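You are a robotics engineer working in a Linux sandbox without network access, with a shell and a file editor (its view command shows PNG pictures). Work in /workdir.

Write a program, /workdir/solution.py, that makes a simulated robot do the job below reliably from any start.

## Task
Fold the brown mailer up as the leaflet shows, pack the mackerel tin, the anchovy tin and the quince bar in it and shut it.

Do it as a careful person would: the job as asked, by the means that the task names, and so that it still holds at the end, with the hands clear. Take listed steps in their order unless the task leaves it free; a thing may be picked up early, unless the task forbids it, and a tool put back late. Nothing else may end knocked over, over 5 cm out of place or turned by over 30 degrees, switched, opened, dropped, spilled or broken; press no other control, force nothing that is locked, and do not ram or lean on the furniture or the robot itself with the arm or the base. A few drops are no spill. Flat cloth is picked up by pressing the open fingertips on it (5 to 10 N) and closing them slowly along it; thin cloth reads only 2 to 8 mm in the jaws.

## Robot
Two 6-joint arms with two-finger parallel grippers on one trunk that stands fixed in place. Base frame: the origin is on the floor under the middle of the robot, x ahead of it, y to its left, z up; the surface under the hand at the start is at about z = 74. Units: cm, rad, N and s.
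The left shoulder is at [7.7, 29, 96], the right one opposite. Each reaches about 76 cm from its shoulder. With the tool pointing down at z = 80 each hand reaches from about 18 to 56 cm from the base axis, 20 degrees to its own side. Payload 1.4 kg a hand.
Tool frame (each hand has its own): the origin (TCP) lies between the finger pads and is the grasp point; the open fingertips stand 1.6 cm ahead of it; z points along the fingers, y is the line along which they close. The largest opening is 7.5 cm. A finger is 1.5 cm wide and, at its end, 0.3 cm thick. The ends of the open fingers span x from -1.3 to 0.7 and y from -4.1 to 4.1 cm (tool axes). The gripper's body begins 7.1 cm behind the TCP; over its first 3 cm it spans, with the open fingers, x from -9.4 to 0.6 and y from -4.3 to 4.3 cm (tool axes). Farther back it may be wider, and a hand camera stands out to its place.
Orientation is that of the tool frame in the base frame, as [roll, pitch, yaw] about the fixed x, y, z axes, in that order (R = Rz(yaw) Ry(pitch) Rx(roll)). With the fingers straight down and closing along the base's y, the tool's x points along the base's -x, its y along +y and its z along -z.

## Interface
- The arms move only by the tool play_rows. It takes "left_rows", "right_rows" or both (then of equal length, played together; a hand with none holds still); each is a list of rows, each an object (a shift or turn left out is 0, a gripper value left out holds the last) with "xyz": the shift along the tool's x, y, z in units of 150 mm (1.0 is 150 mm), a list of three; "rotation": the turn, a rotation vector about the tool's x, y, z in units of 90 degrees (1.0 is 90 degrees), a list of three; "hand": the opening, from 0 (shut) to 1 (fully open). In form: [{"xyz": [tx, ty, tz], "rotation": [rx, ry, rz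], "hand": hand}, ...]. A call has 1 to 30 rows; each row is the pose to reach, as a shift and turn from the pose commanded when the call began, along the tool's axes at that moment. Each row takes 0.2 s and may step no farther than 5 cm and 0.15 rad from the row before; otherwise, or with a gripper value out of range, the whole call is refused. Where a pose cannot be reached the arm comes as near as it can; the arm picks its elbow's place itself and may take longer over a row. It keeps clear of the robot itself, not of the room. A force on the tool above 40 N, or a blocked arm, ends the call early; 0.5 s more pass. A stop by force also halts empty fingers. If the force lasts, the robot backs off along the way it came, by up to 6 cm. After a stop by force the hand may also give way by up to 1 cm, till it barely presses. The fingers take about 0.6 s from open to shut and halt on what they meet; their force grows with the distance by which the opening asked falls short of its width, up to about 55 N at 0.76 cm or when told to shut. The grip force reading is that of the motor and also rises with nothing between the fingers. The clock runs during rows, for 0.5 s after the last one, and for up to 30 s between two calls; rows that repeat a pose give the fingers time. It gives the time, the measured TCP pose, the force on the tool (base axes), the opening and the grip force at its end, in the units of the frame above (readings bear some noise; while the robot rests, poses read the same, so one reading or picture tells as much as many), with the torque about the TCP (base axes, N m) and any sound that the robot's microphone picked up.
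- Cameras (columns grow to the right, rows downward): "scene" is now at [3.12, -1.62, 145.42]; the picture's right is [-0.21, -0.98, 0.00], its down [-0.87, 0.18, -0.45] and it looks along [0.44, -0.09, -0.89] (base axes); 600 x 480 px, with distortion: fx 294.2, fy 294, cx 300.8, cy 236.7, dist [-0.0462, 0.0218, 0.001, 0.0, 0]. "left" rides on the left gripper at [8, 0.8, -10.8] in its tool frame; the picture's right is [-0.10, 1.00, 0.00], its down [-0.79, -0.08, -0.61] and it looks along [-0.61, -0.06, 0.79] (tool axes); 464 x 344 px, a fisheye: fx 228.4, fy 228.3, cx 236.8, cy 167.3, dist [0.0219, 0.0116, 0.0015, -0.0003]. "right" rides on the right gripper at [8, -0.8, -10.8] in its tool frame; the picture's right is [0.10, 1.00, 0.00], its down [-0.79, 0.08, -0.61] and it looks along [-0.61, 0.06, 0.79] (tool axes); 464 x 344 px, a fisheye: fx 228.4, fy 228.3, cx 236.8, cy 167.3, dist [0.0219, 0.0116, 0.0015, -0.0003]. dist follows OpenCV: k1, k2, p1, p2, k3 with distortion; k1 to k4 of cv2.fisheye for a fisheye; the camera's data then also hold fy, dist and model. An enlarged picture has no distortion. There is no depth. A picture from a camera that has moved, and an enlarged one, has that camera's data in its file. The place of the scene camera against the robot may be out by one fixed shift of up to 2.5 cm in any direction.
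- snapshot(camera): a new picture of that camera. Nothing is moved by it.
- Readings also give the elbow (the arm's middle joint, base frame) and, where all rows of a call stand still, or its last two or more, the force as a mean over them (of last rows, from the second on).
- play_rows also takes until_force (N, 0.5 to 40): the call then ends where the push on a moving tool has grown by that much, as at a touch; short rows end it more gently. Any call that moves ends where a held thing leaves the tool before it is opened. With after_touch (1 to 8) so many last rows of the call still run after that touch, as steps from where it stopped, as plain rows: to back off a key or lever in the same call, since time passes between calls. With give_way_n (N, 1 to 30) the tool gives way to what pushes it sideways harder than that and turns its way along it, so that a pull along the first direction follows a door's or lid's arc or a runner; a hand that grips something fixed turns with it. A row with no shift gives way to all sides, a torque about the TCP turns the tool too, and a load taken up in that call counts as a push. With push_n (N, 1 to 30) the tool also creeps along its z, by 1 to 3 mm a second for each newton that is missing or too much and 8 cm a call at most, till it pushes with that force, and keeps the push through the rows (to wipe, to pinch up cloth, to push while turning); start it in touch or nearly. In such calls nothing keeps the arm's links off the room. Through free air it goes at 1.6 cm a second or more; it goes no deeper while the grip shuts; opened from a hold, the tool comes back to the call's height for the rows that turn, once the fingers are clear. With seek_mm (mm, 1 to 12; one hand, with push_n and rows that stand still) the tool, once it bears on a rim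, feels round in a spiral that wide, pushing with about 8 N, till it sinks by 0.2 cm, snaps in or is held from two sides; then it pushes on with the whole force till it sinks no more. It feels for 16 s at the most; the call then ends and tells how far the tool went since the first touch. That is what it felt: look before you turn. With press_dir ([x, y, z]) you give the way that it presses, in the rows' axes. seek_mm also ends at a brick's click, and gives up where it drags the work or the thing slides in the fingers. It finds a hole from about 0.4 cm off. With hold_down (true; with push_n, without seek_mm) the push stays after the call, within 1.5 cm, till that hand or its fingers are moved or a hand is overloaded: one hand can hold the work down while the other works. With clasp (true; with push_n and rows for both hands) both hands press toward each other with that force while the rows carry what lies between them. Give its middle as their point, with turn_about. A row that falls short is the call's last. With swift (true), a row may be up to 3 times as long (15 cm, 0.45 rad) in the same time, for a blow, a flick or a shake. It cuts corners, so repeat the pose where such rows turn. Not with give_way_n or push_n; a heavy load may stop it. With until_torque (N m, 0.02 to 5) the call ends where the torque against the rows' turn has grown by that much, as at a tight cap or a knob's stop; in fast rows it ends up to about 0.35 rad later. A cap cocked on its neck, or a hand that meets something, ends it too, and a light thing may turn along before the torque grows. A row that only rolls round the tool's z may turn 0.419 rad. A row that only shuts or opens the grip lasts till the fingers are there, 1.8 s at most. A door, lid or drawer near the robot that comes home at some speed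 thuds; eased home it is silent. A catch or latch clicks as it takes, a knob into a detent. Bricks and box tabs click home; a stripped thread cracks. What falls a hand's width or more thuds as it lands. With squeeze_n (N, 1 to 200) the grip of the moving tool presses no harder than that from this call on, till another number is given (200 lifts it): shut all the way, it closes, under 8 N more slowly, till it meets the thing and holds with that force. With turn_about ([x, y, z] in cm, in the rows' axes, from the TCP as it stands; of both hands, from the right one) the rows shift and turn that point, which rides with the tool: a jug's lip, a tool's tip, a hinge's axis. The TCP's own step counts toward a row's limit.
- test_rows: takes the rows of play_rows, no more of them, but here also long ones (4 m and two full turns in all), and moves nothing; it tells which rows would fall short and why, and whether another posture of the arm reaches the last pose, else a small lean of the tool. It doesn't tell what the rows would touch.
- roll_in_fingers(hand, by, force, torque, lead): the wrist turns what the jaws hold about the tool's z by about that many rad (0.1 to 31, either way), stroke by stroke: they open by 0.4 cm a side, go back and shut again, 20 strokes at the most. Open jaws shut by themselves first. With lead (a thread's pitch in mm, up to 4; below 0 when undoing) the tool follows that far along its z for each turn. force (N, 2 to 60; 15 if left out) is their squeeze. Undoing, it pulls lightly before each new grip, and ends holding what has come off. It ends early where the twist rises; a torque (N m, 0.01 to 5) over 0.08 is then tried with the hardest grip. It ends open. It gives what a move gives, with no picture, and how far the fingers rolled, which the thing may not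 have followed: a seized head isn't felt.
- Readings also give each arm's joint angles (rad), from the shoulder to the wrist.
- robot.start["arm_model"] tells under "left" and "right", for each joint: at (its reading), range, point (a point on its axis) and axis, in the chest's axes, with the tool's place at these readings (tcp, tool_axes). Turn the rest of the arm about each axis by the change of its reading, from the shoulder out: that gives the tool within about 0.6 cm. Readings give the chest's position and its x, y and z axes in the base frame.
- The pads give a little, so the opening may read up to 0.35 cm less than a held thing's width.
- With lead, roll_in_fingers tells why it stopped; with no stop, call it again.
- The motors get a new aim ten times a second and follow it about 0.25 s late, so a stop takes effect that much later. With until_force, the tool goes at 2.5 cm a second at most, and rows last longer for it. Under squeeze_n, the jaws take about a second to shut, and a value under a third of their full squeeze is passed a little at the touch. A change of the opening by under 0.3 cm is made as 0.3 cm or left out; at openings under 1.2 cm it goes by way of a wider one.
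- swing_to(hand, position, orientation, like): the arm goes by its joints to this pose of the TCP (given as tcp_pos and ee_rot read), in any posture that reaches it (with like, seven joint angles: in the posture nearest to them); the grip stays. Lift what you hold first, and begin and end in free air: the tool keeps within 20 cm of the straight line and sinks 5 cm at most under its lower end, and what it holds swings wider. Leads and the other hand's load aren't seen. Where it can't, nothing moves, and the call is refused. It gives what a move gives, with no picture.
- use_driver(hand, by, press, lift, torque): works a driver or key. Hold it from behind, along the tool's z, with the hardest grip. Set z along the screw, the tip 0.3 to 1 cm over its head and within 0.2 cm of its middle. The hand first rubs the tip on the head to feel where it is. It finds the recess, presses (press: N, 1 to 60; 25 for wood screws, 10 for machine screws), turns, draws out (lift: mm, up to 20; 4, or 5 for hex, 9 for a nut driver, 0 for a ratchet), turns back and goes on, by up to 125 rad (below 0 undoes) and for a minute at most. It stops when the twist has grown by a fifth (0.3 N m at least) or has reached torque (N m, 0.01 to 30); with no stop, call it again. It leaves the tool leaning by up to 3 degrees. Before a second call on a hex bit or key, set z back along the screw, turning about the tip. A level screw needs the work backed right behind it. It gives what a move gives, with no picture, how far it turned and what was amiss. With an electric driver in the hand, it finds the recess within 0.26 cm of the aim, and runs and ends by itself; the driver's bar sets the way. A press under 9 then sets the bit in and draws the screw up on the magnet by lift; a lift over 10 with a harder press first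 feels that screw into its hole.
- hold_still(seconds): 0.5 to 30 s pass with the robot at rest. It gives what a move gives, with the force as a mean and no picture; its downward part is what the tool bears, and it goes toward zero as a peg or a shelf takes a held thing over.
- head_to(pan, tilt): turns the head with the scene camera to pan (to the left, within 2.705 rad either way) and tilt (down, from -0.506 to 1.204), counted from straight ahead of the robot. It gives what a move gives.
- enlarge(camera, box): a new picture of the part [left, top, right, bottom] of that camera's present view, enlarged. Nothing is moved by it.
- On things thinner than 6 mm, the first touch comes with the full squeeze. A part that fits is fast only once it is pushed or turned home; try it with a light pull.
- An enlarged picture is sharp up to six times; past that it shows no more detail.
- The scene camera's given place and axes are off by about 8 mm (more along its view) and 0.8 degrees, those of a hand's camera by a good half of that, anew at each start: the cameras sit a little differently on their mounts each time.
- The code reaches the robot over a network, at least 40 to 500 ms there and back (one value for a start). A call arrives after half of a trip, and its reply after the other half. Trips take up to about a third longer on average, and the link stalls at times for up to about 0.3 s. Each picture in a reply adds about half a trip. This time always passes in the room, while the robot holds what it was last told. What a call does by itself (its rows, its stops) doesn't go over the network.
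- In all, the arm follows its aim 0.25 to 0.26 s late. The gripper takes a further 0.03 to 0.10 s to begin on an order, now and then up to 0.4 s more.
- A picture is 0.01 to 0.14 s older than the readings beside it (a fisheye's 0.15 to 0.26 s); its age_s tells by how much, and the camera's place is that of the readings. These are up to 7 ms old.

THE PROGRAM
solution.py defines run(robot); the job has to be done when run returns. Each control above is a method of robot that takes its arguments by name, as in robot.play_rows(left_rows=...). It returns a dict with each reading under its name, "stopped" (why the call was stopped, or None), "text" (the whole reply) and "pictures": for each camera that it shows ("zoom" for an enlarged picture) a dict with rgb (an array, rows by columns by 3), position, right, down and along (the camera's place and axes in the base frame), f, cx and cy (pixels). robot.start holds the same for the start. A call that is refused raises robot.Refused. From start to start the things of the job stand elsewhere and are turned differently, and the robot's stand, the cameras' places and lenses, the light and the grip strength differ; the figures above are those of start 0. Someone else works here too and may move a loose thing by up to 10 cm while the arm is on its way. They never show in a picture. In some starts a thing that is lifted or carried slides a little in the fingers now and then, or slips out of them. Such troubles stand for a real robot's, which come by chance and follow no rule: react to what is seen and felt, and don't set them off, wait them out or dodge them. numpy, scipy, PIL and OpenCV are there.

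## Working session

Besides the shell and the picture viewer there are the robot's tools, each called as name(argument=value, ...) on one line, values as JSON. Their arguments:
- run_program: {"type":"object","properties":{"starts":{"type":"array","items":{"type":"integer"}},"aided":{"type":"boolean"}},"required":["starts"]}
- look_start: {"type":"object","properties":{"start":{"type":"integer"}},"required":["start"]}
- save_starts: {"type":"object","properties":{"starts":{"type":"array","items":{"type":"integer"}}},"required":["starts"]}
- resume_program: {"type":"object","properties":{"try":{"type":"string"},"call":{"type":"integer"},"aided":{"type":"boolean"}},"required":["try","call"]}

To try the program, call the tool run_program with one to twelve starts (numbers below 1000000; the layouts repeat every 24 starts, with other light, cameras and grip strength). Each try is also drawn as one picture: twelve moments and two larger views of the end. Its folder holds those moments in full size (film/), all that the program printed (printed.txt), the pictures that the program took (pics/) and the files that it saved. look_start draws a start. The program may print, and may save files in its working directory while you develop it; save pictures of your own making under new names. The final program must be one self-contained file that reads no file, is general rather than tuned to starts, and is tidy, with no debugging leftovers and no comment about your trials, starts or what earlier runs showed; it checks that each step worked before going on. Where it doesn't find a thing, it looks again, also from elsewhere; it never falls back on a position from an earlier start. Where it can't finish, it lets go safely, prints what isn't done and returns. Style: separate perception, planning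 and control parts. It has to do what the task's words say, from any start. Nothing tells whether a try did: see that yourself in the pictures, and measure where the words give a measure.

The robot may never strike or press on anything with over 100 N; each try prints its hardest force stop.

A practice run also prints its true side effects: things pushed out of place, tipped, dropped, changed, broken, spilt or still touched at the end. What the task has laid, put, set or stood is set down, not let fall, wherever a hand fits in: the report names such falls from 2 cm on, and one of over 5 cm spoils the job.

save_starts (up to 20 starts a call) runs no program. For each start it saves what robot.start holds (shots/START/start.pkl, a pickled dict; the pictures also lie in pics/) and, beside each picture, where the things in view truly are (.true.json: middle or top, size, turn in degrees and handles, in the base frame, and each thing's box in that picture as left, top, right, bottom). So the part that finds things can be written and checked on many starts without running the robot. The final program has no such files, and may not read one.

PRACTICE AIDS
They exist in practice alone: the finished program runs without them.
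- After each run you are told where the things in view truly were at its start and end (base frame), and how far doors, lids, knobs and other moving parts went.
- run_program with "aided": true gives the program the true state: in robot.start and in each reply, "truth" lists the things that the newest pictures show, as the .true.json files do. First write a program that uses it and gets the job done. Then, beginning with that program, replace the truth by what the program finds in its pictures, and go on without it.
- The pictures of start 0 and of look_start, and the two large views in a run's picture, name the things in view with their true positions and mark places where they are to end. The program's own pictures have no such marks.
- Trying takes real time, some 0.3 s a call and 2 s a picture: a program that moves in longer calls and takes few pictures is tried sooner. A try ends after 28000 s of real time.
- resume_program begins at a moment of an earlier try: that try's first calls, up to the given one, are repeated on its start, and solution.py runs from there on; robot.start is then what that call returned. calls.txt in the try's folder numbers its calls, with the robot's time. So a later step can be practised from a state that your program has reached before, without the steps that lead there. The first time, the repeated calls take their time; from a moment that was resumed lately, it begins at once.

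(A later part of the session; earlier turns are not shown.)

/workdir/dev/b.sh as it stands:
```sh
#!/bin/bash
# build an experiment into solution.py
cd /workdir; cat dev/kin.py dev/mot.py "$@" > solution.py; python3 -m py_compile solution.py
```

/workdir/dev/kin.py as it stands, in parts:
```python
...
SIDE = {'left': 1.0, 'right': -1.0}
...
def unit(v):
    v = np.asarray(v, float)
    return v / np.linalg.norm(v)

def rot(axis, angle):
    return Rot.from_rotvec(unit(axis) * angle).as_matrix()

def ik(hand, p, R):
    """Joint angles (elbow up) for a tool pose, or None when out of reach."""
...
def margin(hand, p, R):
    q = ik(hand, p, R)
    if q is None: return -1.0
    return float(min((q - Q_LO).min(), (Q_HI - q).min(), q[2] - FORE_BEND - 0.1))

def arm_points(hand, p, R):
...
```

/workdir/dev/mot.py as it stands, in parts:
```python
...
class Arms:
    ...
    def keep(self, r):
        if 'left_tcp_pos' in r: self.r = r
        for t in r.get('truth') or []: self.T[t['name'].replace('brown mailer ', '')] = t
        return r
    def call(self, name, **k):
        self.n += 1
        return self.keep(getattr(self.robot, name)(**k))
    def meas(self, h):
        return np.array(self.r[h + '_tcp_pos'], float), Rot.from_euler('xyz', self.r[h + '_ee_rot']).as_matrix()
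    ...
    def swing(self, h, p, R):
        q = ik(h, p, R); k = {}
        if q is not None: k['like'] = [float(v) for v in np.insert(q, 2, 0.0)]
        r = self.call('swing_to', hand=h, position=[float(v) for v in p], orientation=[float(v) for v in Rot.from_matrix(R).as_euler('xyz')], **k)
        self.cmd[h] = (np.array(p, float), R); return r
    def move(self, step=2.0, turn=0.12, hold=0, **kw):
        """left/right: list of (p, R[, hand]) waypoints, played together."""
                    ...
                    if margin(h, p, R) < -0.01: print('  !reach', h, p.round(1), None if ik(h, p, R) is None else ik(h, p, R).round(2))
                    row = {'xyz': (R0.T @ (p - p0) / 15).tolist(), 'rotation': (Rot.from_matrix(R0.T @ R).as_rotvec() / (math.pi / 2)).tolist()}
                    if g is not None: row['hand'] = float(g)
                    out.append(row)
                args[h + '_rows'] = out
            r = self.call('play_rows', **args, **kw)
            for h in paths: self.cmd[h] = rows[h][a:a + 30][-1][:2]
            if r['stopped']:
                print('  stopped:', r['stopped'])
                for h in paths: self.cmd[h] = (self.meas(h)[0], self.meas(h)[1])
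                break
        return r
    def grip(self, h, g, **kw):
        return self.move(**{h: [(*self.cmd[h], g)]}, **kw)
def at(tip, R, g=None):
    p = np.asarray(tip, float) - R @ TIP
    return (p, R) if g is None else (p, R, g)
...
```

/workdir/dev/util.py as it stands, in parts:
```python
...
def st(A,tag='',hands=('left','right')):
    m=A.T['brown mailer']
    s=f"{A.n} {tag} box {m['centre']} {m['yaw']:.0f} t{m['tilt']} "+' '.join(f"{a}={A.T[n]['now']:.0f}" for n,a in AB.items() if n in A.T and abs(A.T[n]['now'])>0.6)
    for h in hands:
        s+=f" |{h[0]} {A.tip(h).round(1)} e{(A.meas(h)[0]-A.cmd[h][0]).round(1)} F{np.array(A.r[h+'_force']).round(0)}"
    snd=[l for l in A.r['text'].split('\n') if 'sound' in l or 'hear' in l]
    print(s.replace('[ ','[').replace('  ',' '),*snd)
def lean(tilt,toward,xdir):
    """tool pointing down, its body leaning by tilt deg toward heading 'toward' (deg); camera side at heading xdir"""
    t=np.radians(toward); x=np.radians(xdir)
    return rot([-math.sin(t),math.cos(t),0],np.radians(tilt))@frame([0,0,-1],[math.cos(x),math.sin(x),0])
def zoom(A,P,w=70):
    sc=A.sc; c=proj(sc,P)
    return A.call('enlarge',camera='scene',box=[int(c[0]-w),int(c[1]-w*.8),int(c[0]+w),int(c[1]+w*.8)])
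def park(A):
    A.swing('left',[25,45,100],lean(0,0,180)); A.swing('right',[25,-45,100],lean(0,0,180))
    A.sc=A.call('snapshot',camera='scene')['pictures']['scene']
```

run_program(starts=[4], aided=true)

```text
start 4: the program ran to its end; ended at 29 s after 17 calls; force stops 0; side effects: prize box is still touched; picture: runs/008_start4/film.png
truly, at the start (base frame, cm): brown mailer middle [41.0, 2.1, 74.1], turned -90.0 degrees; mackerel tin middle [31.1, 48.3, 75.0], turned -151.0 degrees; brown mailer inside top [41.4, 2.1, 74.3], turned -90.0 degrees; anchovy tin middle [63.3, 25.9, 74.9], turned 11.0 degrees; quince bar middle [45.6, -37.4, 74.9], turned 110.0 degrees; brown mailer right front ear middle [31.6, -10.7, 74.1], turned to -0.0 degrees (shut 90.0, open 0.0); brown mailer left front ear middle [31.7, 15.0, 74.1], turned to -0.0 degrees (shut 90.0, open 0.0); brown mailer front wall middle [31.5, 2.1, 74.1], turned to 0.0 degrees (shut 90.0, open 0.0); brown mailer left outer wall middle [41.1, 15.6, 74.1], turned to 0.0 degrees (shut 90.0, open 0.0); brown mailer left wall top middle [41.1, 19.1, 74.1], turned to 0.0 degrees (shut 90.0, open 0.0); brown mailer right outer wall middle [41.0, -11.4, 74.1], turned to 0.0 degrees (shut 90.0, open 0.0); brown mailer left inner wall middle [41.1, 22.5, 74.1], turned to 0.0 degrees (shut 90.0, open 0.0); brown mailer right wall top middle [41.0, -14.9, 74.1], turned to 0.0 degrees (shut 90.0, open 0.0); brown mailer right inner wall middle [41.0, -18.3, 74.1], turned to 0.0 degrees (shut 90.0, open 0.0); brown mailer left back ear middle [50.5, 14.9, 74.1], turned to 0.0 degrees (shut 90.0, open 0.0); brown mailer right back ear middle [50.4, -10.8, 74.1], turned to 0.0 degrees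 (shut 90.0, open 0.0)
truly, at the end (base frame, cm): brown mailer middle [41.1, 1.5, 74.1], turned -90.0 degrees; mackerel tin middle [31.1, 48.3, 75.0], turned -151.0 degrees; brown mailer inside top [41.5, 1.5, 74.3], turned -90.0 degrees; anchovy tin middle [63.3, 25.9, 74.9], turned 11.0 degrees; quince bar middle [45.6, -37.4, 74.9], turned 110.0 degrees; brown mailer left outer wall middle [41.0, 15.0, 74.2], turned to 0.0 degrees (shut 90.0, open 0.0); brown mailer front wall middle [31.6, 1.5, 74.2], turned to 0.0 degrees (shut 90.0, open 0.0); brown mailer left wall top middle [41.0, 18.5, 74.2], turned to -0.0 degrees (shut 90.0, open 0.0); brown mailer left back ear middle [50.5, 14.5, 74.2], turned to 0.0 degrees (shut 90.0, open 0.0); brown mailer right front ear middle [31.8, -11.4, 74.2], turned to 0.0 degrees (shut 90.0, open 0.0); brown mailer left front ear middle [31.6, 14.3, 74.2], turned to 0.0 degrees (shut 90.0, open 0.0); brown mailer back wall middle [50.7, 1.6, 74.1], turned to 0.0 degrees (shut 90.0, open 0.0); brown mailer left inner wall middle [41.0, 21.9, 74.2], turned to -0.0 degrees (shut 90.0, open 0.0); brown mailer right outer wall middle [41.2, -12.0, 74.2], turned to 0.0 degrees (shut 90.0, open 0.0); brown mailer left lid wing middle [60.1, 13.2, 74.2], turned to 0.0 degrees (shut 90.0, open 0.0); brown mailer right wall top middle [41.3, -15.5, 74.2], turned to 0.0 degrees (shut 90.0, open 0.0)
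truly, parts that move: brown mailer right front ear turns from 90 (shut) to 0 (open) degrees: -0 at the start, -0 to -0 on the way, 0 at the end; brown mailer left front ear turns from 90 (shut) to 0 (open) degrees: -0 at the start, -0 to -0 on the way, 0 at the end; brown mailer front wall turns from 90 (shut) to 0 (open) degrees: 0 at the start, 0 to 0 on the way, 0 at the end; brown mailer left outer wall turns from 90 (shut) to 0 (open) degrees: 0 at the start, 0 to 0 on the way, 0 at the end; brown mailer left wall top turns from 90 (shut) to 0 (open) degrees: 0 at the start, 0 to 0 on the way, -0 at the end; brown mailer right outer wall turns from 90 (shut) to 0 (open) degrees: 0 at the start, 0 to 0 on the way, 0 at the end; brown mailer left inner wall turns from 90 (shut) to 0 (open) degrees: 0 at the start, 0 to 0 on the way, -0 at the end; brown mailer right wall top turns from 90 (shut) to 0 (open) degrees: 0 at the start, 0 to 0 on the way, 0 at the end
ed as far as the arm can: row 1 (row 1: the arm would meet the robot's body; short by 0.5 cm and 0.0 rad)", "left joints allow a turn about the tool's z of: [1.396, -2.618]", "right joints allow a turn about the tool's z of: [0.175, 0.0]"], 16.9)
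11 box [40.9, 1.7, 74.1] -90 t0 |l [42.1 8.7 74.5] e[1. -0.2 3.5] F[-6. 5. 17.] |r [26.6 -3.9 74.1] e[0.1 0.1 2.8] F[-1. -0. 0.]
(["right hand out of reach, approached as far as the arm can: row 1 (row 1: the arm would meet the robot's body; short by 0.4 cm and 0.0 rad)", "left joints allow a turn about the tool's z of: [1.396, -2.618]", "right joints allow a turn about the tool's z of: [0.175, 0.0]"], 17.9)
12 box [40.9, 1.7, 74.1] -90 t0 |l [42.1 8.7 74.5] e[1. -0.2 4. ] F[-8. 5. 20.] |r [26.6 -3.9 74.1] e[0.1 0.1 3.3] F[-0. -1. 2.]
(["right hand out of reach, approached as far as the arm can: row 1 (row 1: the arm would meet the robot's body; short by 0.5 cm and 0.0 rad)", "left joints allow a turn about the tool's z of: [1.396, -2.618]", "right joints allow a turn about the tool's z of: [0.175, 0.0]"], 18.8)
13 box [40.8, 1.8, 74.2] -90 t0 |l [40.6 9.4 78.1] e[-0.3 0.4 0.1] F[1. 1. -3.] |r [26.5 -4.1 80.5] e[-0. -0.1 2.5] F[0. 0. -2.]
(["left joints allow a turn about the tool's z of: [1.571, -2.618]", "right joints allow a turn about the tool's z of: [2.618, -0.175]"], 21.8)
  stopped: stopped in row 9 (left hand): the force on the tool changed by as much as was asked; the commanded pose now lies on the row's line, as far along as the tool got
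14 box [40.8, 1.8, 74.1] -90 t0 |l [41.4 8.9 74.7] e[0. 0. 0.] F[1. -1. 0.] |r [26.5 -4.1 80.5] e[0. -0.1 2.5] F[0. 0. -0.]
(["left joints allow a turn about the tool's z of: [1.571, -2.618]", "stopped in row 9 (left hand): the force on the tool changed by as much as was asked; the commanded pose now lies on the row's line, as far along as the tool got"], 24.9)
15 box [41.0, 1.7, 74.1] -90 t0 |l [41.5 8.6 74.6] e[0.1 -0.2 -0.1] F[-4. 4. 6.] |r [26.5 -4.1 80.5] e[0. -0.1 2.5] F[-0. -1. -1.]
(["left joints allow a turn about the tool's z of: [1.571, -2.618]"], 26.3)
16 box [41.0, 1.6, 74.1] -90 t0 |l [41.5 8.5 74.6] e[0.1 -0.3 -0.1] F[-5. 4. 10.] |r [26.5 -4. 78.8] e[0. -0.  2.8] F[-1. 0. 2.]
(["right joints allow a turn about the tool's z of: [0.698, -0.175]"], 27.6)
17 box [41.1, 1.5, 74.1] -90 t0 |l [41.7 8.4 74.6] e[0.3 -0.4 -0.1] F[-5. 4. 12.] |r [26.9 -3.9 77.8] e[0.4 0.1 1.8] F[-1. 0. 2.]
(["right joints allow a turn about the tool's z of: [0.524, -0.175]"], 29.3)
```

View /workdir/tmp/a.png

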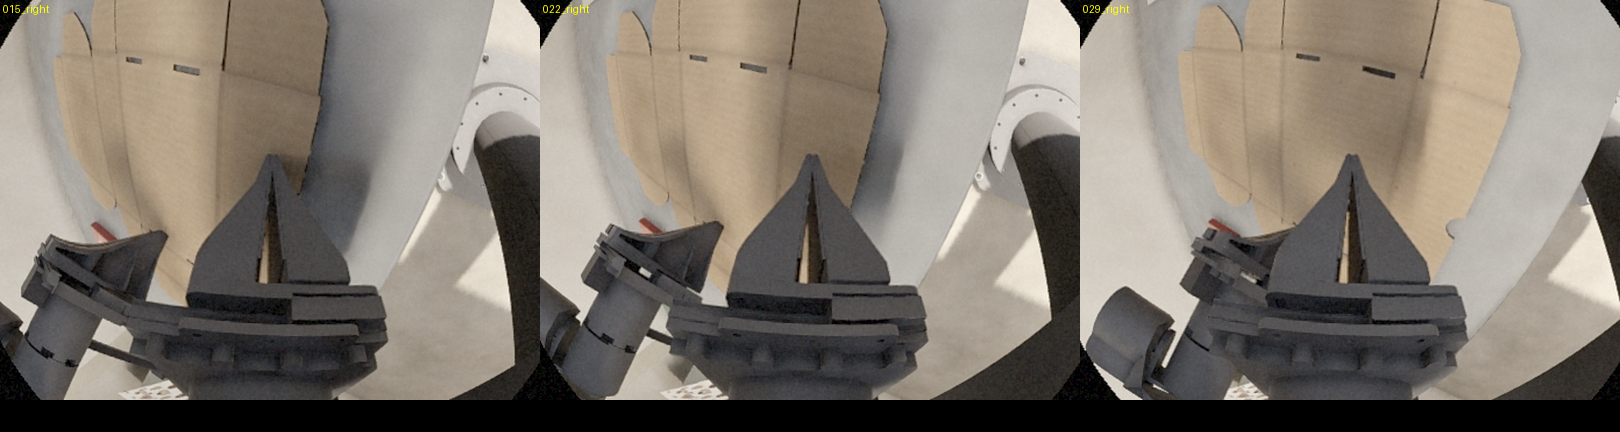

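```bash
cd /workdir
python3 - <<'E'
s=open('dev/mot.py').read()
s=s.replace("""        return self.keep(getattr(self.robot, name)(**k))""","""        r = self.keep(getattr(self.robot, name)(**k))
        for l in r['text'].split('\\n'):
            if not l.startswith(('left_', 'right_', 'chest', 'head', 'clock', 'taken', 'stopped in')) and 'joints allow' not in l and 'times; it' not in l: print('  #', self.n, l[:170])
        return r""").replace("print('  stopped:', r['stopped'])","print('  stopped:', r['stopped'][:90])")
open('dev/mot.py','w').write(s)
E
cat > dev/e2.py <<'E'
def run(robot):
    A=Arms(robot); park(A)
    RL=lean(25,130,130); RR=lean(30,180,-90)
    A.swing('left',*at([41,9,80],RL)); A.swing('right',*at([32,-4,82],RR))
    A.move(left=[at([41,9,76],RL,0)],right=[at([32,-4,80],RR,0)],squeeze_n=10)
    A.move(left=[at([41,9,73.5],RL)],step=0.7)
    A.move(left=[at([47,9,73.5],RL)],step=0.7); st(A)
    A.move(left=[at([47,9,72.5],RL)],step=0.7)
    m=A.T['brown mailer']['centre']; x0=m[0]-12.66
    A.move(right=[at([x0-1.5,-4,73.0],RR)],step=0.7); st(A)
    for x in (-.5,0,.5,1,1.5):
        A.move(right=[at([x0+x,-4,73.0],RR)]); st(A,x,['right'])
    A.call('snapshot',camera='right'); A.call('snapshot',camera='scene')
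    for x,z in ((1.5,74),(1.5,74.5),(1.5,75),(1.8,76),(2.5,77),(3.5,78),(4.5,79),(5.5,79),(6.5,79),(3.5,79),(-2,79)):
        A.move(right=[at([x0+x,-4,z],RR)]); st(A,(x,z),['right'])
        if z==76 or x==6.5: A.call('snapshot',camera='right')
    zoom(A,[36,0,74])
E
dev/b.sh dev/util.py dev/e2.py
```

```text
(no output)
```

run_program(starts=[4], aided=true)

```text
start 4: the program ran to its end; ended at 35 s after 31 calls; force stops 0; side effects: prize box is still touched; picture: runs/009_start4/film.png
truly, at the start (base frame, cm): brown mailer middle [41.0, 2.1, 74.1], turned -90.0 degrees; mackerel tin middle [31.1, 48.3, 75.0], turned -151.0 degrees; brown mailer inside top [41.4, 2.1, 74.3], turned -90.0 degrees; anchovy tin middle [63.3, 25.9, 74.9], turned 11.0 degrees; quince bar middle [45.6, -37.4, 74.9], turned 110.0 degrees; brown mailer right front ear middle [31.6, -10.7, 74.1], turned to -0.0 degrees (shut 90.0, open 0.0); brown mailer left front ear middle [31.7, 15.0, 74.1], turned to -0.0 degrees (shut 90.0, open 0.0); brown mailer front wall middle [31.5, 2.1, 74.1], turned to 0.0 degrees (shut 90.0, open 0.0); brown mailer left outer wall middle [41.1, 15.6, 74.1], turned to 0.0 degrees (shut 90.0, open 0.0); brown mailer left wall top middle [41.1, 19.1, 74.1], turned to 0.0 degrees (shut 90.0, open 0.0); brown mailer right outer wall middle [41.0, -11.4, 74.1], turned to 0.0 degrees (shut 90.0, open 0.0); brown mailer left inner wall middle [41.1, 22.5, 74.1], turned to 0.0 degrees (shut 90.0, open 0.0); brown mailer right wall top middle [41.0, -14.9, 74.1], turned to 0.0 degrees (shut 90.0, open 0.0); brown mailer right inner wall middle [41.0, -18.3, 74.1], turned to 0.0 degrees (shut 90.0, open 0.0); brown mailer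 left back ear middle [50.5, 14.9, 74.1], turned to 0.0 degrees (shut 90.0, open 0.0); brown mailer right back ear middle [50.4, -10.8, 74.1], turned to 0.0 degrees (shut 90.0, open 0.0)
truly, at the end (base frame, cm): brown mailer middle [47.4, 2.0, 74.1], turned -93.0 degrees; mackerel tin middle [31.1, 48.3, 75.0], turned -151.0 degrees; brown mailer inside top [47.8, 2.0, 74.3], turned -93.0 degrees; anchovy tin middle [63.3, 25.9, 74.9], turned 11.0 degrees; quince bar middle [45.6, -37.4, 74.9], turned 110.0 degrees; brown mailer left outer wall middle [48.2, 15.5, 74.2], turned to 0.0 degrees (shut 90.0, open 0.0); brown mailer left wall top middle [48.4, 19.0, 74.2], turned to 0.0 degrees (shut 90.0, open 0.0); brown mailer left front ear middle [38.7, 15.4, 74.2], turned to 0.0 degrees (shut 90.0, open 0.0); brown mailer right front ear middle [37.3, -10.3, 74.2], turned to 0.0 degrees (shut 90.0, open 0.0); brown mailer front wall middle [37.9, 2.5, 74.1], turned to 0.0 degrees (shut 90.0, open 0.0); brown mailer left back ear middle [57.5, 14.3, 74.2], turned to 0.0 degrees (shut 90.0, open 0.0); brown mailer back wall middle [57.0, 1.5, 74.1], turned to -0.0 degrees (shut 90.0, open 0.0); brown mailer left inner wall middle [48.5, 22.4, 74.2], turned to 0.0 degrees (shut 90.0, open 0.0); brown mailer right outer wall middle [46.7, -11.5, 74.1], turned to -0.0 degrees (shut 90.0, open 0.0); brown mailer left lid wing middle [67.1, 12.5, 74.2], turned to 0.0 degrees (shut 90.0, open 0.0); brown mailer right wall top middle [46.5, -15.0, 74.1], turned to 0.0 degrees (shut 90.0, open 0.0)
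truly, parts that move: brown mailer right front ear turns from 90 (shut) to 0 (open) degrees: -0 at the start, -0 to -0 on the way, 0 at the end; brown mailer left front ear turns from 90 (shut) to 0 (open) degrees: -0 at the start, -0 to -0 on the way, 0 at the end; brown mailer front wall turns from 90 (shut) to 0 (open) degrees: 0 at the start, 0 to 0 on the way, 0 at the end; brown mailer left outer wall turns from 90 (shut) to 0 (open) degrees: 0 at the start, 0 to 0 on the way, 0 at the end; brown mailer left wall top turns from 90 (shut) to 0 (open) degrees: 0 at the start, 0 to 0 on the way, 0 at the end; brown mailer right outer wall turns from 90 (shut) to 0 (open) degrees: 0 at the start, 0 to 0 on the way, -0 at the end; brown mailer left inner wall turns from 90 (shut) to 0 (open) degrees: 0 at the start, 0 to 0 on the way, 0 at the end; brown mailer right wall top turns from 90 (shut) to 0 (open) degrees: 0 at the start, 0 to 0 on the way, 0 at the end
8 box [45.7, 1.9, 74.1] -95 t0 |l [46.8 8.1 74.6] e[-0.2 -0.8 1.1] F[-7. 2. 4.] |r [32.1 -3.9 80.1] e[0.1 0.1 0.1] F[0. 0. 1.]
10 box [45.9, 1.9, 74.1] -96 t0 |l [46.9 8.1 74.5] e[-0.1 -0.9 2. ] F[-5. 1. 8.] |r [31.8 -3.8 73.7] e[0.1 0.1 0.7] F[-1. -1. 4.]
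11 -0.5 box [45.9, 1.9, 74.1] -96 t0 |r [32. -4. 73.6] e[-0.6 0.  0.6] F[-5. -3. 6.]
12 0 box [45.9, 1.9, 74.2] -96 t0 |r [32.2 -3.9 73.7] e[-1.  0.1 0.7] F[-6. -2. 5.]
13 0.5 box [46.7, 1.9, 74.1] -94 t0 |r [33.3 -4.1 73.7] e[-0.4 -0.1 0.7] F[-3. -2. 5.]
14 1 box [47.1, 1.9, 74.1] -94 t0 |r [33.7 -4.2 73.7] e[-0.4 -0.1 0.7] F[-4. 0. 3.]
15 1.5 box [47.3, 2.0, 74.1] -93 t0 |r [34.1 -4.1 73.7] e[-0.5 -0.1 0.7] F[-6. -4. 8.]
18 (1.5, 74) box [47.4, 2.0, 74.1] -93 t0 |r [34.2 -4.2 73.8] e[-0.4 -0.2 -0.2] F[-2. 0. -1.]
19 (1.5, 74.5) box [47.4, 2.0, 74.1] -93 t0 |r [34.3 -4.2 74. ] e[-0.4 -0.2 -0.5] F[-0. 0. -4.]
20 (1.5, 75) box [47.4, 2.0, 74.1] -93 t0 |r [34.4 -4.2 74.5] e[-0.2 -0.2 -0.5] F[0. 1. -3.]
21 (1.8, 76) box [47.4, 2.0, 74.1] -93 t0 |r [34.6 -4.3 75.5] e[-0.3 -0.2 -0.5] F[0. -0. -1.]
23 (2.5, 77) box [47.4, 2.0, 74.1] -93 t0 |r [35.5 -4.4 76.3] e[-0.2 -0.3 -0.7] F[-0. -0. -2.]
24 (3.5, 78) box [47.4, 2.0, 74.1] -93 t0 |r [36.4 -4.3 77.4] e[-0.2 -0.2 -0.6] F[0. 0. -2.]
25 (4.5, 79) box [47.4, 2.0, 74.1] -93 t0 |r [37.3 -4.2 78.3] e[-0.3 -0.1 -0.6] F[-2. 0. -2.]
26 (5.5, 79) box [47.4, 2.0, 74.1] -93 t0 |r [38.6 -3.9 78.9] e[-0.  0.1 -0.1] F[-2. -1. 0.]
27 (6.5, 79) box [47.4, 2.0, 74.1] -93 t0 |r [39.6 -3.8 79.3] e[-0.  0.2 0.3] F[-2. -2. 1.]
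29 (3.5, 79) box [47.4, 2.0, 74.1] -93 t0 |r [36.7 -4.1 78.6] e[0.1 -0.1 -0.4] F[2. 2. -1.]
30 (-2, 79) box [47.4, 2.0, 74.1] -93 t0 |r [31.2 -3.9 78.8] e[0.1 0.1 -0.2] F[2. 2. -2.]
```

```bash
cd /workdir; cat >> dev/util.py <<'E'
class Box:
    def __init__(s,A):
        m=A.T['brown mailer']; s.yaw=m['yaw']; s.R=rot([0,0,1],math.radians(s.yaw)); s.c=np.array([*m['centre'][:2],74.0])
    def P(s,X,Y,Z): return s.c+s.R@np.array([X,Y,Z],float)
    def lean(s,tilt,toward,xdir): return s.R@lean(tilt,toward,xdir)
    def loc(s,p): return s.R.T@(p-s.c)
def at2(pt,R,off,g=None):
    p=np.asarray(pt,float)-R@np.asarray(off,float)
    return (p,R) if g is None else (p,R,g)
E
cat > dev/e2.py <<'E'
def run(robot):
    A=Arms(robot); park(A)
    RL=lean(25,110,110); RR=lean(15,180,-90)
    A.swing('left',*at([43,2,80],RL))
    A.move(left=[at([43,2,76],RL,0)],squeeze_n=10)
    A.move(left=[at([43,2,73.5],RL)],step=0.7)
    A.move(left=[at([46,2,73.5],RL)],step=0.7)
    A.move(left=[at([46,2,70.5],RL)],step=0.7); st(A)
    B=Box(A)
    A.swing('right',*at(B.P(3,-14.5,6),B.lean(15,-90,0)))
    for name,tl,g in (('outer15',15,0),('outer35',35,0),('inner15',15,1)):
        B=Box(A); R=B.lean(tl,-90,0)
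        s=np.sign(B.loc(B.c+R[:,1])[1]); off=[0,-s*3.75*g,1.6]
        f=lambda Y,Z,gg=None:A.move(right=[at2(B.P(3,Y,Z),R,off,gg)],step=0.7)
        f(-14.5,3,g); f(-14.5,-1); f(-11,-0.7); st(A,name)
        for Z in (0.3,1,1.5,2.5):
            f(-11+max(0,Z-1)*.3,Z); st(A,Z,['right'])
        A.call('snapshot',camera='right');A.call('snapshot',camera='scene')
        f(-14.5,3); st(A,'off',[])
E
dev/b.sh dev/util.py dev/e2.py
```

```text
(no output)
```

run_program(starts=[4], aided=true)

```text
start 4: the program ran to its end; ended at 50 s after 39 calls; force stops 0; side effects: prize box is still touched; picture: runs/010_start4/film.png
truly, at the start (base frame, cm): brown mailer middle [41.0, 2.1, 74.1], turned -90.0 degrees; mackerel tin middle [31.1, 48.3, 75.0], turned -151.0 degrees; brown mailer inside top [41.4, 2.1, 74.3], turned -90.0 degrees; anchovy tin middle [63.3, 25.9, 74.9], turned 11.0 degrees; quince bar middle [45.6, -37.4, 74.9], turned 110.0 degrees; brown mailer right front ear middle [31.6, -10.7, 74.1], turned to -0.0 degrees (shut 90.0, open 0.0); brown mailer left front ear middle [31.7, 15.0, 74.1], turned to -0.0 degrees (shut 90.0, open 0.0); brown mailer front wall middle [31.5, 2.1, 74.1], turned to 0.0 degrees (shut 90.0, open 0.0); brown mailer left outer wall middle [41.1, 15.6, 74.1], turned to 0.0 degrees (shut 90.0, open 0.0); brown mailer left wall top middle [41.1, 19.1, 74.1], turned to 0.0 degrees (shut 90.0, open 0.0); brown mailer right outer wall middle [41.0, -11.4, 74.1], turned to 0.0 degrees (shut 90.0, open 0.0); brown mailer left inner wall middle [41.1, 22.5, 74.1], turned to 0.0 degrees (shut 90.0, open 0.0); brown mailer right wall top middle [41.0, -14.9, 74.1], turned to 0.0 degrees (shut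 90.0, open 0.0); brown mailer right inner wall middle [41.0, -18.3, 74.1], turned to 0.0 degrees (shut 90.0, open 0.0); brown mailer left back ear middle [50.5, 14.9, 74.1], turned to 0.0 degrees (shut 90.0, open 0.0); brown mailer right back ear middle [50.4, -10.8, 74.1], turned to 0.0 degrees (shut 90.0, open 0.0)
truly, at the end (base frame, cm): brown mailer middle [46.0, 2.4, 74.2], turned -90.0 degrees; mackerel tin middle [31.1, 48.3, 75.0], turned -151.0 degrees; anchovy tin middle [63.3, 25.9, 74.9], turned 11.0 degrees; quince bar middle [45.6, -37.4, 74.9], turned 110.0 degrees; brown mailer right front ear middle [36.5, -10.5, 74.2], turned to 0.0 degrees (shut 90.0, open 0.0); brown mailer back wall middle [55.5, 2.4, 74.2], turned to -0.0 degrees (shut 90.0, open 0.0); brown mailer front wall middle [36.4, 2.4, 74.2], turned to 0.0 degrees (shut 90.0, open 0.0); brown mailer right outer wall middle [45.9, -11.1, 74.2], turned to 0.0 degrees (shut 90.0, open 0.0); brown mailer right wall top middle [45.9, -14.6, 74.2], turned to 0.0 degrees (shut 90.0, open 0.0); brown mailer left outer wall middle [46.0, 15.9, 74.2], turned to 0.0 degrees (shut 90.0, open 0.0); brown mailer right back ear middle [55.4, -10.5, 74.2], turned to 0.0 degrees (shut 90.0, open 0.0); brown mailer right inner wall middle [45.9, -18.0, 74.2], turned to 0.0 degrees (shut 90.0, open 0.0); brown mailer left back ear middle [55.4, 15.2, 74.2], turned to 0.0 degrees (shut 90.0, open 0.0); brown mailer left front ear middle [36.6, 15.3, 74.2], turned to 0.0 degrees (shut 90.0, open 0.0); brown mailer left wall top middle [46.0, 19.4, 74.2], turned to 0.0 degrees (shut 90.0, open 0.0); brown mailer lid middle [64.9, 2.3, 74.2], turned to 0.0 degrees (shut 90.0, open 0.0)
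truly, parts that move: brown mailer right front ear turns from 90 (shut) to 0 (open) degrees: -0 at the start, -0 to -0 on the way, 0 at the end; brown mailer left front ear turns from 90 (shut) to 0 (open) degrees: -0 at the start, -0 to -0 on the way, 0 at the end; brown mailer front wall turns from 90 (shut) to 0 (open) degrees: 0 at the start, 0 to 0 on the way, 0 at the end; brown mailer left outer wall turns from 90 (shut) to 0 (open) degrees: 0 at the start, 0 to 0 on the way, 0 at the end; brown mailer left wall top turns from 90 (shut) to 0 (open) degrees: 0 at the start, 0 to 0 on the way, 0 at the end; brown mailer right outer wall turns from 90 (shut) to 0 (open) degrees: 0 at the start, 0 to 0 on the way, 0 at the end; brown mailer left inner wall turns from 90 (shut) to 0 (open) degrees: 0 at the start, 0 to 0 on the way, 0 at the end; brown mailer right wall top turns from 90 (shut) to 0 (open) degrees: 0 at the start, 0 to 0 on the way, 0 at the end
 74.1] -90 t0 |r [37.2 -8.5 77.1] e[3.5 -7.2 1.6] F[-2. -2. -0.]
  # 16 right hand out of reach, approached as far as the arm can: row 1 (row 1: the arm would meet the other arm; short by 0.5 cm and 0.0 rad)
  # 16 stops so far: 1
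16 2.5 box [44.5, 1.6, 74.1] -90 t0 |r [37.2 -8.5 77.1] e[3.2 -7.2 0.6] F[-1. -1. -0.]
  # 19 stops so far: 1
19 off box [44.5, 1.6, 74.1] -90 t0 
  # 20 stops so far: 1
  # 21 stops so far: 1
  # 22 stops so far: 1
22 outer35 box [44.5, 1.6, 74.1] -90 t0 |l [46.5 0.8 74.8] e[0.5 -1.1 4.3] F[0. 0. 0.] |r [36.7 -8.4 74.2] e[3.2 -7.1 0.9] F[-1. -1. 0.]
  # 23 stops so far: 1
23 0.3 box [44.5, 1.6, 74.1] -90 t0 |r [36.7 -8.7 74.3] e[3.1 -7.4 0.1] F[0. 3. -3.]
  # 24 stops so far: 1
24 1 box [44.5, 1.6, 74.1] -90 t0 |r [36.7 -8.6 75.2] e[3.2 -7.3 0.2] F[1. 1. -2.]
  # 25 stops so far: 1
25 1.5 box [44.5, 1.6, 74.1] -90 t0 |r [36.7 -8.7 75.5] e[3.1 -7.4 -0. ] F[-1. 1. -2.]
  # 26 stops so far: 1
26 2.5 box [44.5, 1.6, 74.1] -90 t0 |r [37.2 -8.7 76.6] e[3.2 -7.4 0.1] F[-1. 0. -2.]
  # 29 stops so far: 1
29 off box [44.5, 1.6, 74.1] -90 t0 
  # 30 stops so far: 1
  # 31 stops so far: 1
  # 32 right hand out of reach, approached as far as the arm can: row 4 (row 4: the arm would meet the other arm; short by 0.8 cm and 0.0 rad)
  # 32 stops so far: 1
32 inner15 box [46.2, 2.8, 74.1] -90 t0 |l [48.4 2.3 74.8] e[2.3 0.3 4.2] F[4. 1. -3.] |r [38.9 -7.1 77. ] e[1.7 -6.  2.7] F[-10. -3. 10.]
  # 33 right hand out of reach, approached as far as the arm can: row 1 (row 1: the arm would meet the other arm; short by 0.5 cm and 0.0 rad)
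  # 33 stops so far: 1
33 0.3 box [46.2, 2.8, 74.1] -90 t0 |r [38.9 -7.1 77. ] e[1.7 -6.  1.7] F[-10. -3. 10.]
  # 34 right hand out of reach, approached as far as the arm can: row 1 (row 1: the arm would meet the other arm; short by 0.8 cm and 0.0 rad)
  # 34 stops so far: 1
34 1 box [46.2, 2.8, 74.1] -90 t0 |r [38.9 -7.1 77. ] e[1.7 -6.  1. ] F[-9. -3. 9.]
  # 35 right hand out of reach, approached as far as the arm can: row 1 (row 1: the arm would meet the other arm; short by 0.5 cm and 0.0 rad)
  # 35 stops so far: 1
35 1.5 box [46.2, 2.8, 74.1] -90 t0 |r [38.9 -7.1 77. ] e[1.5 -6.  0.5] F[-10. -3. 10.]
  # 36 right hand out of reach, approached as far as the arm can: row 1 (row 1: the arm would meet the other arm; short by 0.6 cm and 0.0 rad)
  # 36 stops so far: 1
36 2.5 box [46.2, 2.8, 74.1] -90 t0 |r [38.9 -7.1 77. ] e[1.2 -6. -0.5] F[-10. -3. 10.]
  # 39 stops so far: 1
39 off box [46.0, 2.4, 74.2] -90 t0
```

```bash
cd /workdir; head -12 runs/010_start4/printed.txt | cut -c1-260; cat > tmp/plate.py <<'E'
import pickle,numpy as np,cv2
d=pickle.load(open('shots/0/start.pkl','rb'))['pictures']['scene']
d7=pickle.load(open('shots/7/start.pkl','rb'))['pictures']['scene']
def ray(p,u,v):
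    K=np.array([[p['f'],0,p['cx']],[0,p['fy'],p['cy']],[0,0,1]])
    x,y=cv2.undistortPoints(np.array([[[u,v]]],'f8'),K,p['dist'])[0,0]
    return p['along']+x*p['right']+y*p['down']
for z in (89.3,90,91.9):
  for p,pts in ((d,[(507,291),(543,405),(300,432),(110,412),(447,340)]),(d7,[(141,247),(113,359),(505,402),(492,293),(305,364)])):
    print(z,[ (p['position']+ray(p,*q)*(z-p['position'][2])/ray(p,*q)[2])[:2].round(1).tolist() for q in pts])
E
python3 tmp/plate.py; MUJOCO_GL=osmesa python3 -c "
import mujoco
m=mujoco.MjModel.from_xml_string('<mujoco><worldbody><geom size=\"1\"/></worldbody></mujoco>');r=mujoco.Renderer(m,100,100);d=mujoco.MjData(m);mujoco.mj_forward(m,d);r.update_scene(d);print(r.render().shape)" 2>&1 | tail -1
```

```text
8 box [44.1, 1.5, 74.1] -90 t0 |l [46.3 0.9 74.6] e[0.3 -1.1 4. ] F[-8. 4. 16.] |r [25.5 -45.2 98.3] e[0.2 -0.2 -0.1] F[2. -1. 0.]
  # 9 the right forearm leant on something, up to 11 N
  # 9 stops so far: 1
  # 9 stopped (right hand): the arm was blocked; the commanded pose is now the measured one
  # 10 the right forearm leant on something, up to 4 N
  # 10 stops so far: 1
  # 11 stops so far: 1
  # 12 right hand out of reach, approached as far as the arm can: row 3 (row 3: the arm would meet the other arm; short by 0.6 cm and 0.0 rad)
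  # 12 stops so far: 1
12 outer15 box [44.5, 1.6, 74.1] -90 t0 |l [46.5 0.8 74.8] e[0.5 -1.1 4.3] F[-0. 0. 0.] |r [37.2 -8.4 77.1] e[3.7 -7.2 3.8] F[-2. -2. 1.]
  # 13 right hand out of reach, approached as far as the arm can: row 1 (row 1: the arm would meet the other arm; short by 0.4 cm and 0.0 rad)
  # 13 stops so far: 1
89.3 [[10.6, -45.1], [-8.7, -40.9], [-3.8, -0.0], [5.3, 30.5], [4.5, -29.4]]
89.3 [[17.3, 42.4], [-7.7, 39.7], [-7.2, -41.3], [14.5, -43.0], [-4.2, -0.8]]
90 [[10.5, -44.5], [-8.5, -40.5], [-3.7, -0.1], [5.3, 30.1], [4.5, -29.0]]
90 [[17.1, 41.9], [-7.5, 39.2], [-7.0, -40.8], [14.4, -42.4], [-4.2, -0.8]]
91.9 [[10.3, -43.1], [-8.1, -39.1], [-3.5, -0.1], [5.2, 29.0], [4.5, -28.1]]
91.9 [[16.6, 40.4], [-7.2, 37.9], [-6.7, -39.3], [13.9, -40.9], [-3.9, -0.8]]
AttributeError: 'NoneType' object has no attribute 'glGetError'
```

```bash
cd /workdir; cat > dev/e4.py <<'E'
import pickle
def run(robot):
    A=Arms(robot); rg=np.random.default_rng(1); out=[]
    def rnd(h,xr,yr,zr,tm):
        while True:
            R=lean(rg.uniform(0,tm),rg.uniform(-180,180),rg.uniform(-180,180))
            p=np.array([rg.uniform(*xr),rg.uniform(*yr),rg.uniform(*zr)])
            if margin(h,p,R)>0.15: return p,R
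    A.swing('right',[30,-40,92],lean(0,0,180))
    for k in range(13):
        if k==0: pl=(np.array([30,50,95.]),lean(0,0,180))
        else: pl=rnd('left',(36,46),(0,10),(84,90),30)
        try: A.swing('left',*pl)
        except robot.Refused: continue
        gl=k%2; A.grip('left',gl); gr=(k//2)%2; A.grip('right',gr)
        p0,R0=A.cmd['right']
        for j in range(120 if k==0 else 40):
            while True:
                p,R=rnd('right',(15,32),(-20,15),(74,86),60) if k==0 else rnd('right',pl[0][0]+np.array([-8,8]),pl[0][1]+np.array([-6,3]),(78,92),45)
                rv=Rot.from_matrix(R0.T@R).as_rotvec()
                ts=np.linspace(.42,1,30)
                P=[(p0+(p-p0)*t,R0@Rot.from_rotvec(rv*min(1,t/.42)).as_matrix()) for t in ts]
                if all(margin('right',*q)>0.05 for q in P): break
            rows=[{'xyz':(R0.T@(a-p0)/15).tolist(),'rotation':(Rot.from_matrix(R0.T@b).as_rotvec()/(math.pi/2)).tolist()} for a,b in P]
            r=robot.test_rows(right_rows=rows)
            out.append((A.meas('left'),gl,gr,P,r['text']))
    print(out[3][-1][:700]); print(out[130][-1][:700])
    pickle.dump(out,open('probe.pkl','wb'))
E
dev/b.sh dev/util.py dev/e4.py
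```

```text
(no output)
```

run_program(starts=[4])

```text
start 4: the program ran to its end; ended at 201 s after 640 calls; force stops 0; side effects: none; picture: runs/011_start4/film.png
truly, at the start (base frame, cm): brown mailer middle [41.0, 2.1, 74.1], turned -90.0 degrees; mackerel tin middle [31.1, 48.3, 75.0], turned -151.0 degrees; brown mailer inside top [41.4, 2.1, 74.3], turned -90.0 degrees; anchovy tin middle [63.3, 25.9, 74.9], turned 11.0 degrees; quince bar middle [45.6, -37.4, 74.9], turned 110.0 degrees; brown mailer right front ear middle [31.6, -10.7, 74.1], turned to -0.0 degrees (shut 90.0, open 0.0); brown mailer left front ear middle [31.7, 15.0, 74.1], turned to -0.0 degrees (shut 90.0, open 0.0); brown mailer front wall middle [31.5, 2.1, 74.1], turned to 0.0 degrees (shut 90.0, open 0.0); brown mailer left outer wall middle [41.1, 15.6, 74.1], turned to 0.0 degrees (shut 90.0, open 0.0); brown mailer left wall top middle [41.1, 19.1, 74.1], turned to 0.0 degrees (shut 90.0, open 0.0); brown mailer right outer wall middle [41.0, -11.4, 74.1], turned to 0.0 degrees (shut 90.0, open 0.0); brown mailer left inner wall middle [41.1, 22.5, 74.1], turned to 0.0 degrees (shut 90.0, open 0.0); brown mailer right wall top middle [41.0, -14.9, 74.1], turned to 0.0 degrees (shut 90.0, open 0.0); brown mailer right inner wall middle [41.0, -18.3, 74.1], turned to 0.0 degrees (shut 90.0, open 0.0); brown mailer left back ear middle [50.5, 14.9, 74.1], turned to 0.0 degrees (shut 90.0, open 0.0); brown mailer right back ear middle [50.4, -10.8, 74.1], turned to 0.0 degrees (shut 90.0, open 0.0)
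truly, at the end (base frame, cm): brown mailer middle [41.0, 2.1, 74.1], turned -90.0 degrees; mackerel tin middle [31.1, 48.3, 75.0], turned -151.0 degrees; brown mailer inside top [41.4, 2.1, 74.3], turned -90.0 degrees; anchovy tin middle [63.3, 25.9, 74.9], turned 11.0 degrees; quince bar middle [45.6, -37.4, 74.9], turned 110.0 degrees; brown mailer front wall middle [31.5, 2.1, 74.1], turned to 0.0 degrees (shut 90.0, open 0.0); brown mailer left outer wall middle [41.1, 15.6, 74.1], turned to 0.0 degrees (shut 90.0, open 0.0); brown mailer back wall middle [50.6, 2.1, 74.1], turned to -0.0 degrees (shut 90.0, open 0.0); brown mailer left front ear middle [31.7, 15.0, 74.1], turned to -0.0 degrees (shut 90.0, open 0.0); brown mailer left wall top middle [41.1, 19.1, 74.1], turned to 0.0 degrees (shut 90.0, open 0.0); brown mailer left back ear middle [50.5, 14.9, 74.1], turned to 0.0 degrees (shut 90.0, open 0.0); brown mailer right outer wall middle [41.0, -11.4, 74.1], turned to 0.0 degrees (shut 90.0, open 0.0); brown mailer right front ear middle [31.6, -10.7, 74.1], turned to -0.0 degrees (shut 90.0, open 0.0); brown mailer left inner wall middle [41.1, 22.5, 74.1], turned to 0.0 degrees (shut 90.0, open 0.0); brown mailer right back ear middle [50.4, -10.8, 74.1], turned to 0.0 degrees (shut 90.0, open 0.0); brown mailer right wall top middle [41.0, -14.9, 74.1], turned to 0.0 degrees (shut 90.0, open 0.0)
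truly, parts that move: brown mailer right front ear turns from 90 (shut) to 0 (open) degrees: -0 at the start, -0 to -0 on the way, -0 at the end; brown mailer left front ear turns from 90 (shut) to 0 (open) degrees: -0 at the start, -0 to -0 on the way, -0 at the end; brown mailer front wall turns from 90 (shut) to 0 (open) degrees: 0 at the start, 0 to 0 on the way, 0 at the end; brown mailer left outer wall turns from 90 (shut) to 0 (open) degrees: 0 at the start, 0 to 0 on the way, 0 at the end; brown mailer left wall top turns from 90 (shut) to 0 (open) degrees: 0 at the start, 0 to 0 on the way, 0 at the end; brown mailer right outer wall turns from 90 (shut) to 0 (open) degrees: 0 at the start, 0 to 0 on the way, 0 at the end; brown mailer left inner wall turns from 90 (shut) to 0 (open) degrees: 0 at the start, 0 to 0 on the way, 0 at the end; brown mailer right wall top turns from 90 (shut) to 0 (open) degrees: 0 at the start, 0 to 0 on the way, 0 at the end
every row is in reach
right hand would fall short: row 17, 18, 19, 20, 21, 22, 23, 24, 25, 26, 27, 28, 29, 30 (row 17: the arm would meet the other arm; short by 1.1 cm and 0.0 rad; no clear posture reaches the last pose from here; it does with the tool turned by [-0.227, -0.419, -0.209] rad about the base axes)
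```

```bash
cd /workdir; cat > tmp/fitc.py <<'E'
import sys,pickle,re;sys.path.insert(0,'dev')
from kin import *
from scipy.optimize import least_squares
np.set_printoptions(precision=2,suppress=True,linewidth=200)
D=pickle.load(open('runs/011_start4/probe.pkl','rb'))
def frames(h,p,R):
    q=ik(h,p,R); s=SIDE[h]; sh,el,wr,W=arm_points(h,p,R)
    er=np.array([math.cos(-s*q[0]),math.sin(-s*q[0]),0]); en=np.array([-er[1],er[0],0]); ez=np.array([0,0,1.])
    link=unit(W-wr); out=-np.cross(en,link)
    a=q[1]+q[2]; fd=er*math.sin(a)+ez*math.cos(a); fu=-np.cross(en,fd)
    return dict(p=p,R=R,W=W,wr=wr,el=el,link=link,out=out,en=en,fd=fd,fu=fu)
NAMES=['tip','fing','fingb','body','motor','cam','q6','q5','link4','fore']
def caps(F,g,x):
    p,R=F['p'],F['R'];T=lambda *v:p+R@np.array(v,float);o=3.75*g;C=[]
    for s in(1,-1):
        C+=[(T(0,s*(o+.1),1.3),T(0,s*(o+.9),-5),x[0],0),(T(0,s*(o+.1),1.3),T(-6,s*(o+1),-5),x[1],1),(T(-.5,s*(o+1.1),-6),T(-8.3,s*(o+1.1),-6),x[2],2)]
    for xx in (-.6,-4.4,-8.2): C+=[(T(xx,-3.2,-8.1),T(xx,3.2,-8.1),x[3],3)]
    C+=[(T(-4.4,0,-10),T(-4.4,0,-x[10]),x[4],4),(T(8,0,-10.8),T(8,0,-10.81),x[5],5)]
    C+=[(F['W']+F['out']*x[11]-F['link']*x[17],F['W']+F['out']*x[12]-F['link']*x[17],x[6],6),(F['wr']+F['en']*x[13],F['wr']-F['en']*x[14],x[7],7),(F['wr']+F['out']*x[15],F['W']+F['out']*x[16],x[8],8),(F['wr']-F['fd']*3,F['wr']-F['fd']*22,x[9],9)]
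    return C
ts=np.linspace(0,1,9)[:,None]
def sph(C): return np.vstack([a+(b-a)*ts for a,b,_,_ in C]),np.repeat([c[2] for c in C],9),np.repeat([c[3] for c in C],9)
def dist(Fl,gl,Fr,gr,x):
    a,ra,ia=sph(caps(Fl,gl,x));b,rb,ib=sph(caps(Fr,gr,x))
    d=np.linalg.norm(a[:,None]-b,axis=2)-ra[:,None]-rb;k=np.unravel_index(d.argmin(),d.shape);return d[k],ia[k[0]],ib[k[1]]
def dplate(F,g,x):
    b,rb,ib=sph(caps(F,g,x));d=np.hypot(np.maximum(b[:,0]-x[18],0),np.maximum(np.abs(b[:,2]-x[19])-x[20],0))-rb;return d.min(),ib[d.argmin()]
S=[]
for (pl,gl,gr,P,t) in D:
    m=re.search(r'\(row (\d+): ([^;]*);',t);Fl=frames('left',*pl)
    if not m: S.append(('free',Fl,gl,[frames('right',*q) for q in P[::-6]],gr));continue
    k=int(m.group(1))
    if k==1: continue
    S.append(('other' if 'other' in m.group(2) else 'body' if 'body' in m.group(2) else m.group(2),Fl,gl,[frames('right',(P[k-1][0]+P[k-2][0])/2,P[k-1][1])],gr))
import collections;print(collections.Counter(s[0] for s in S))
x0=np.array([.4,.6,1.2,1.3,3,1.6,3.2,3.2,2,3,18,0,5,1,1,3,4,0,16,88.5,1.])
def res(x):
    r=[]
    for k,Fl,gl,Fr,gr in S:
        if k=='other': r.append(dist(Fl,gl,Fr[0],gr,x)[0])
        elif k=='body': r.append(dplate(Fr[0],gr,x)[0])
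        elif k=='free': r.append(min(0,dist(Fl,gl,Fr[0],gr,x)[0],dplate(Fr[0],gr,x)[0]))
    return np.r_[r,(x-x0)*.3]
o=least_squares(res,x0,loss='soft_l1',f_scale=.5,max_nfev=25,diff_step=None);x=o.x;print(x)
A=collections.defaultdict(list)
for k,Fl,gl,Fr,gr in S:
    if k=='other': d,i,j=dist(Fl,gl,Fr[0],gr,x);A[tuple(sorted((NAMES[i],NAMES[j])))].append(d)
    if k=='body': d,i=dplate(Fr[0],gr,x);A['plate',NAMES[i]].append(d)
for k,v in sorted(A.items(),key=lambda t:-len(t[1]))[:22]: print(k,len(v),np.array([np.mean(v),np.min(v),np.max(v)]))
E
python3 tmp/fitc.py
```

```text
Counter({'other': 412, 'free': 142, 'body': 42})
[ 0.4   0.05  0.57  0.41  1.21  0.99  3.23  4.9   2.96  3.52 17.97  0.94  6.92  0.18 -0.11  2.91  4.09 -1.31 20.8  86.95 -0.43]
('q6', 'q6') 157 [-0.08 -1.57  1.35]
('cam', 'q6') 57 [ 0.2  -1.08  1.92]
('q5', 'q6') 36 [ 0.   -1.12  1.56]
('fingb', 'q6') 34 [ 0.46 -0.95  1.35]
('body', 'q6') 28 [ 0.29 -0.9   1.4 ]
('link4', 'q6') 25 [-0.02 -1.46  1.29]
('plate', 'cam') 14 [ 0.   -0.31  0.58]
('plate', 'tip') 12 [0.31 0.04 1.58]
('body', 'cam') 10 [-0.11 -0.88  1.01]
('plate', 'fingb') 9 [ 0.01 -0.13  0.35]
('body', 'fingb') 9 [-0.09 -0.84  0.87]
('cam', 'motor') 9 [-0.01 -0.9   0.6 ]
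('fingb', 'tip') 8 [-0.36 -0.68 -0.02]
('fingb', 'fingb') 8 [-0.39 -0.98  0.15]
('plate', 'body') 5 [0.08 0.03 0.16]
('body', 'tip') 5 [-0.19 -0.7   0.45]
('body', 'fing') 4 [0.18 0.09 0.25]
('body', 'body') 3 [-0.26 -0.47  0.  ]
('fing', 'fingb') 3 [-0.01 -0.41  0.31]
('cam', 'fingb') 3 [-0.42 -0.45 -0.38]
('tip', 'tip') 2 [-0.04 -0.52  0.43]
('q6', 'tip') 2 [0.61 0.4  0.81]
```

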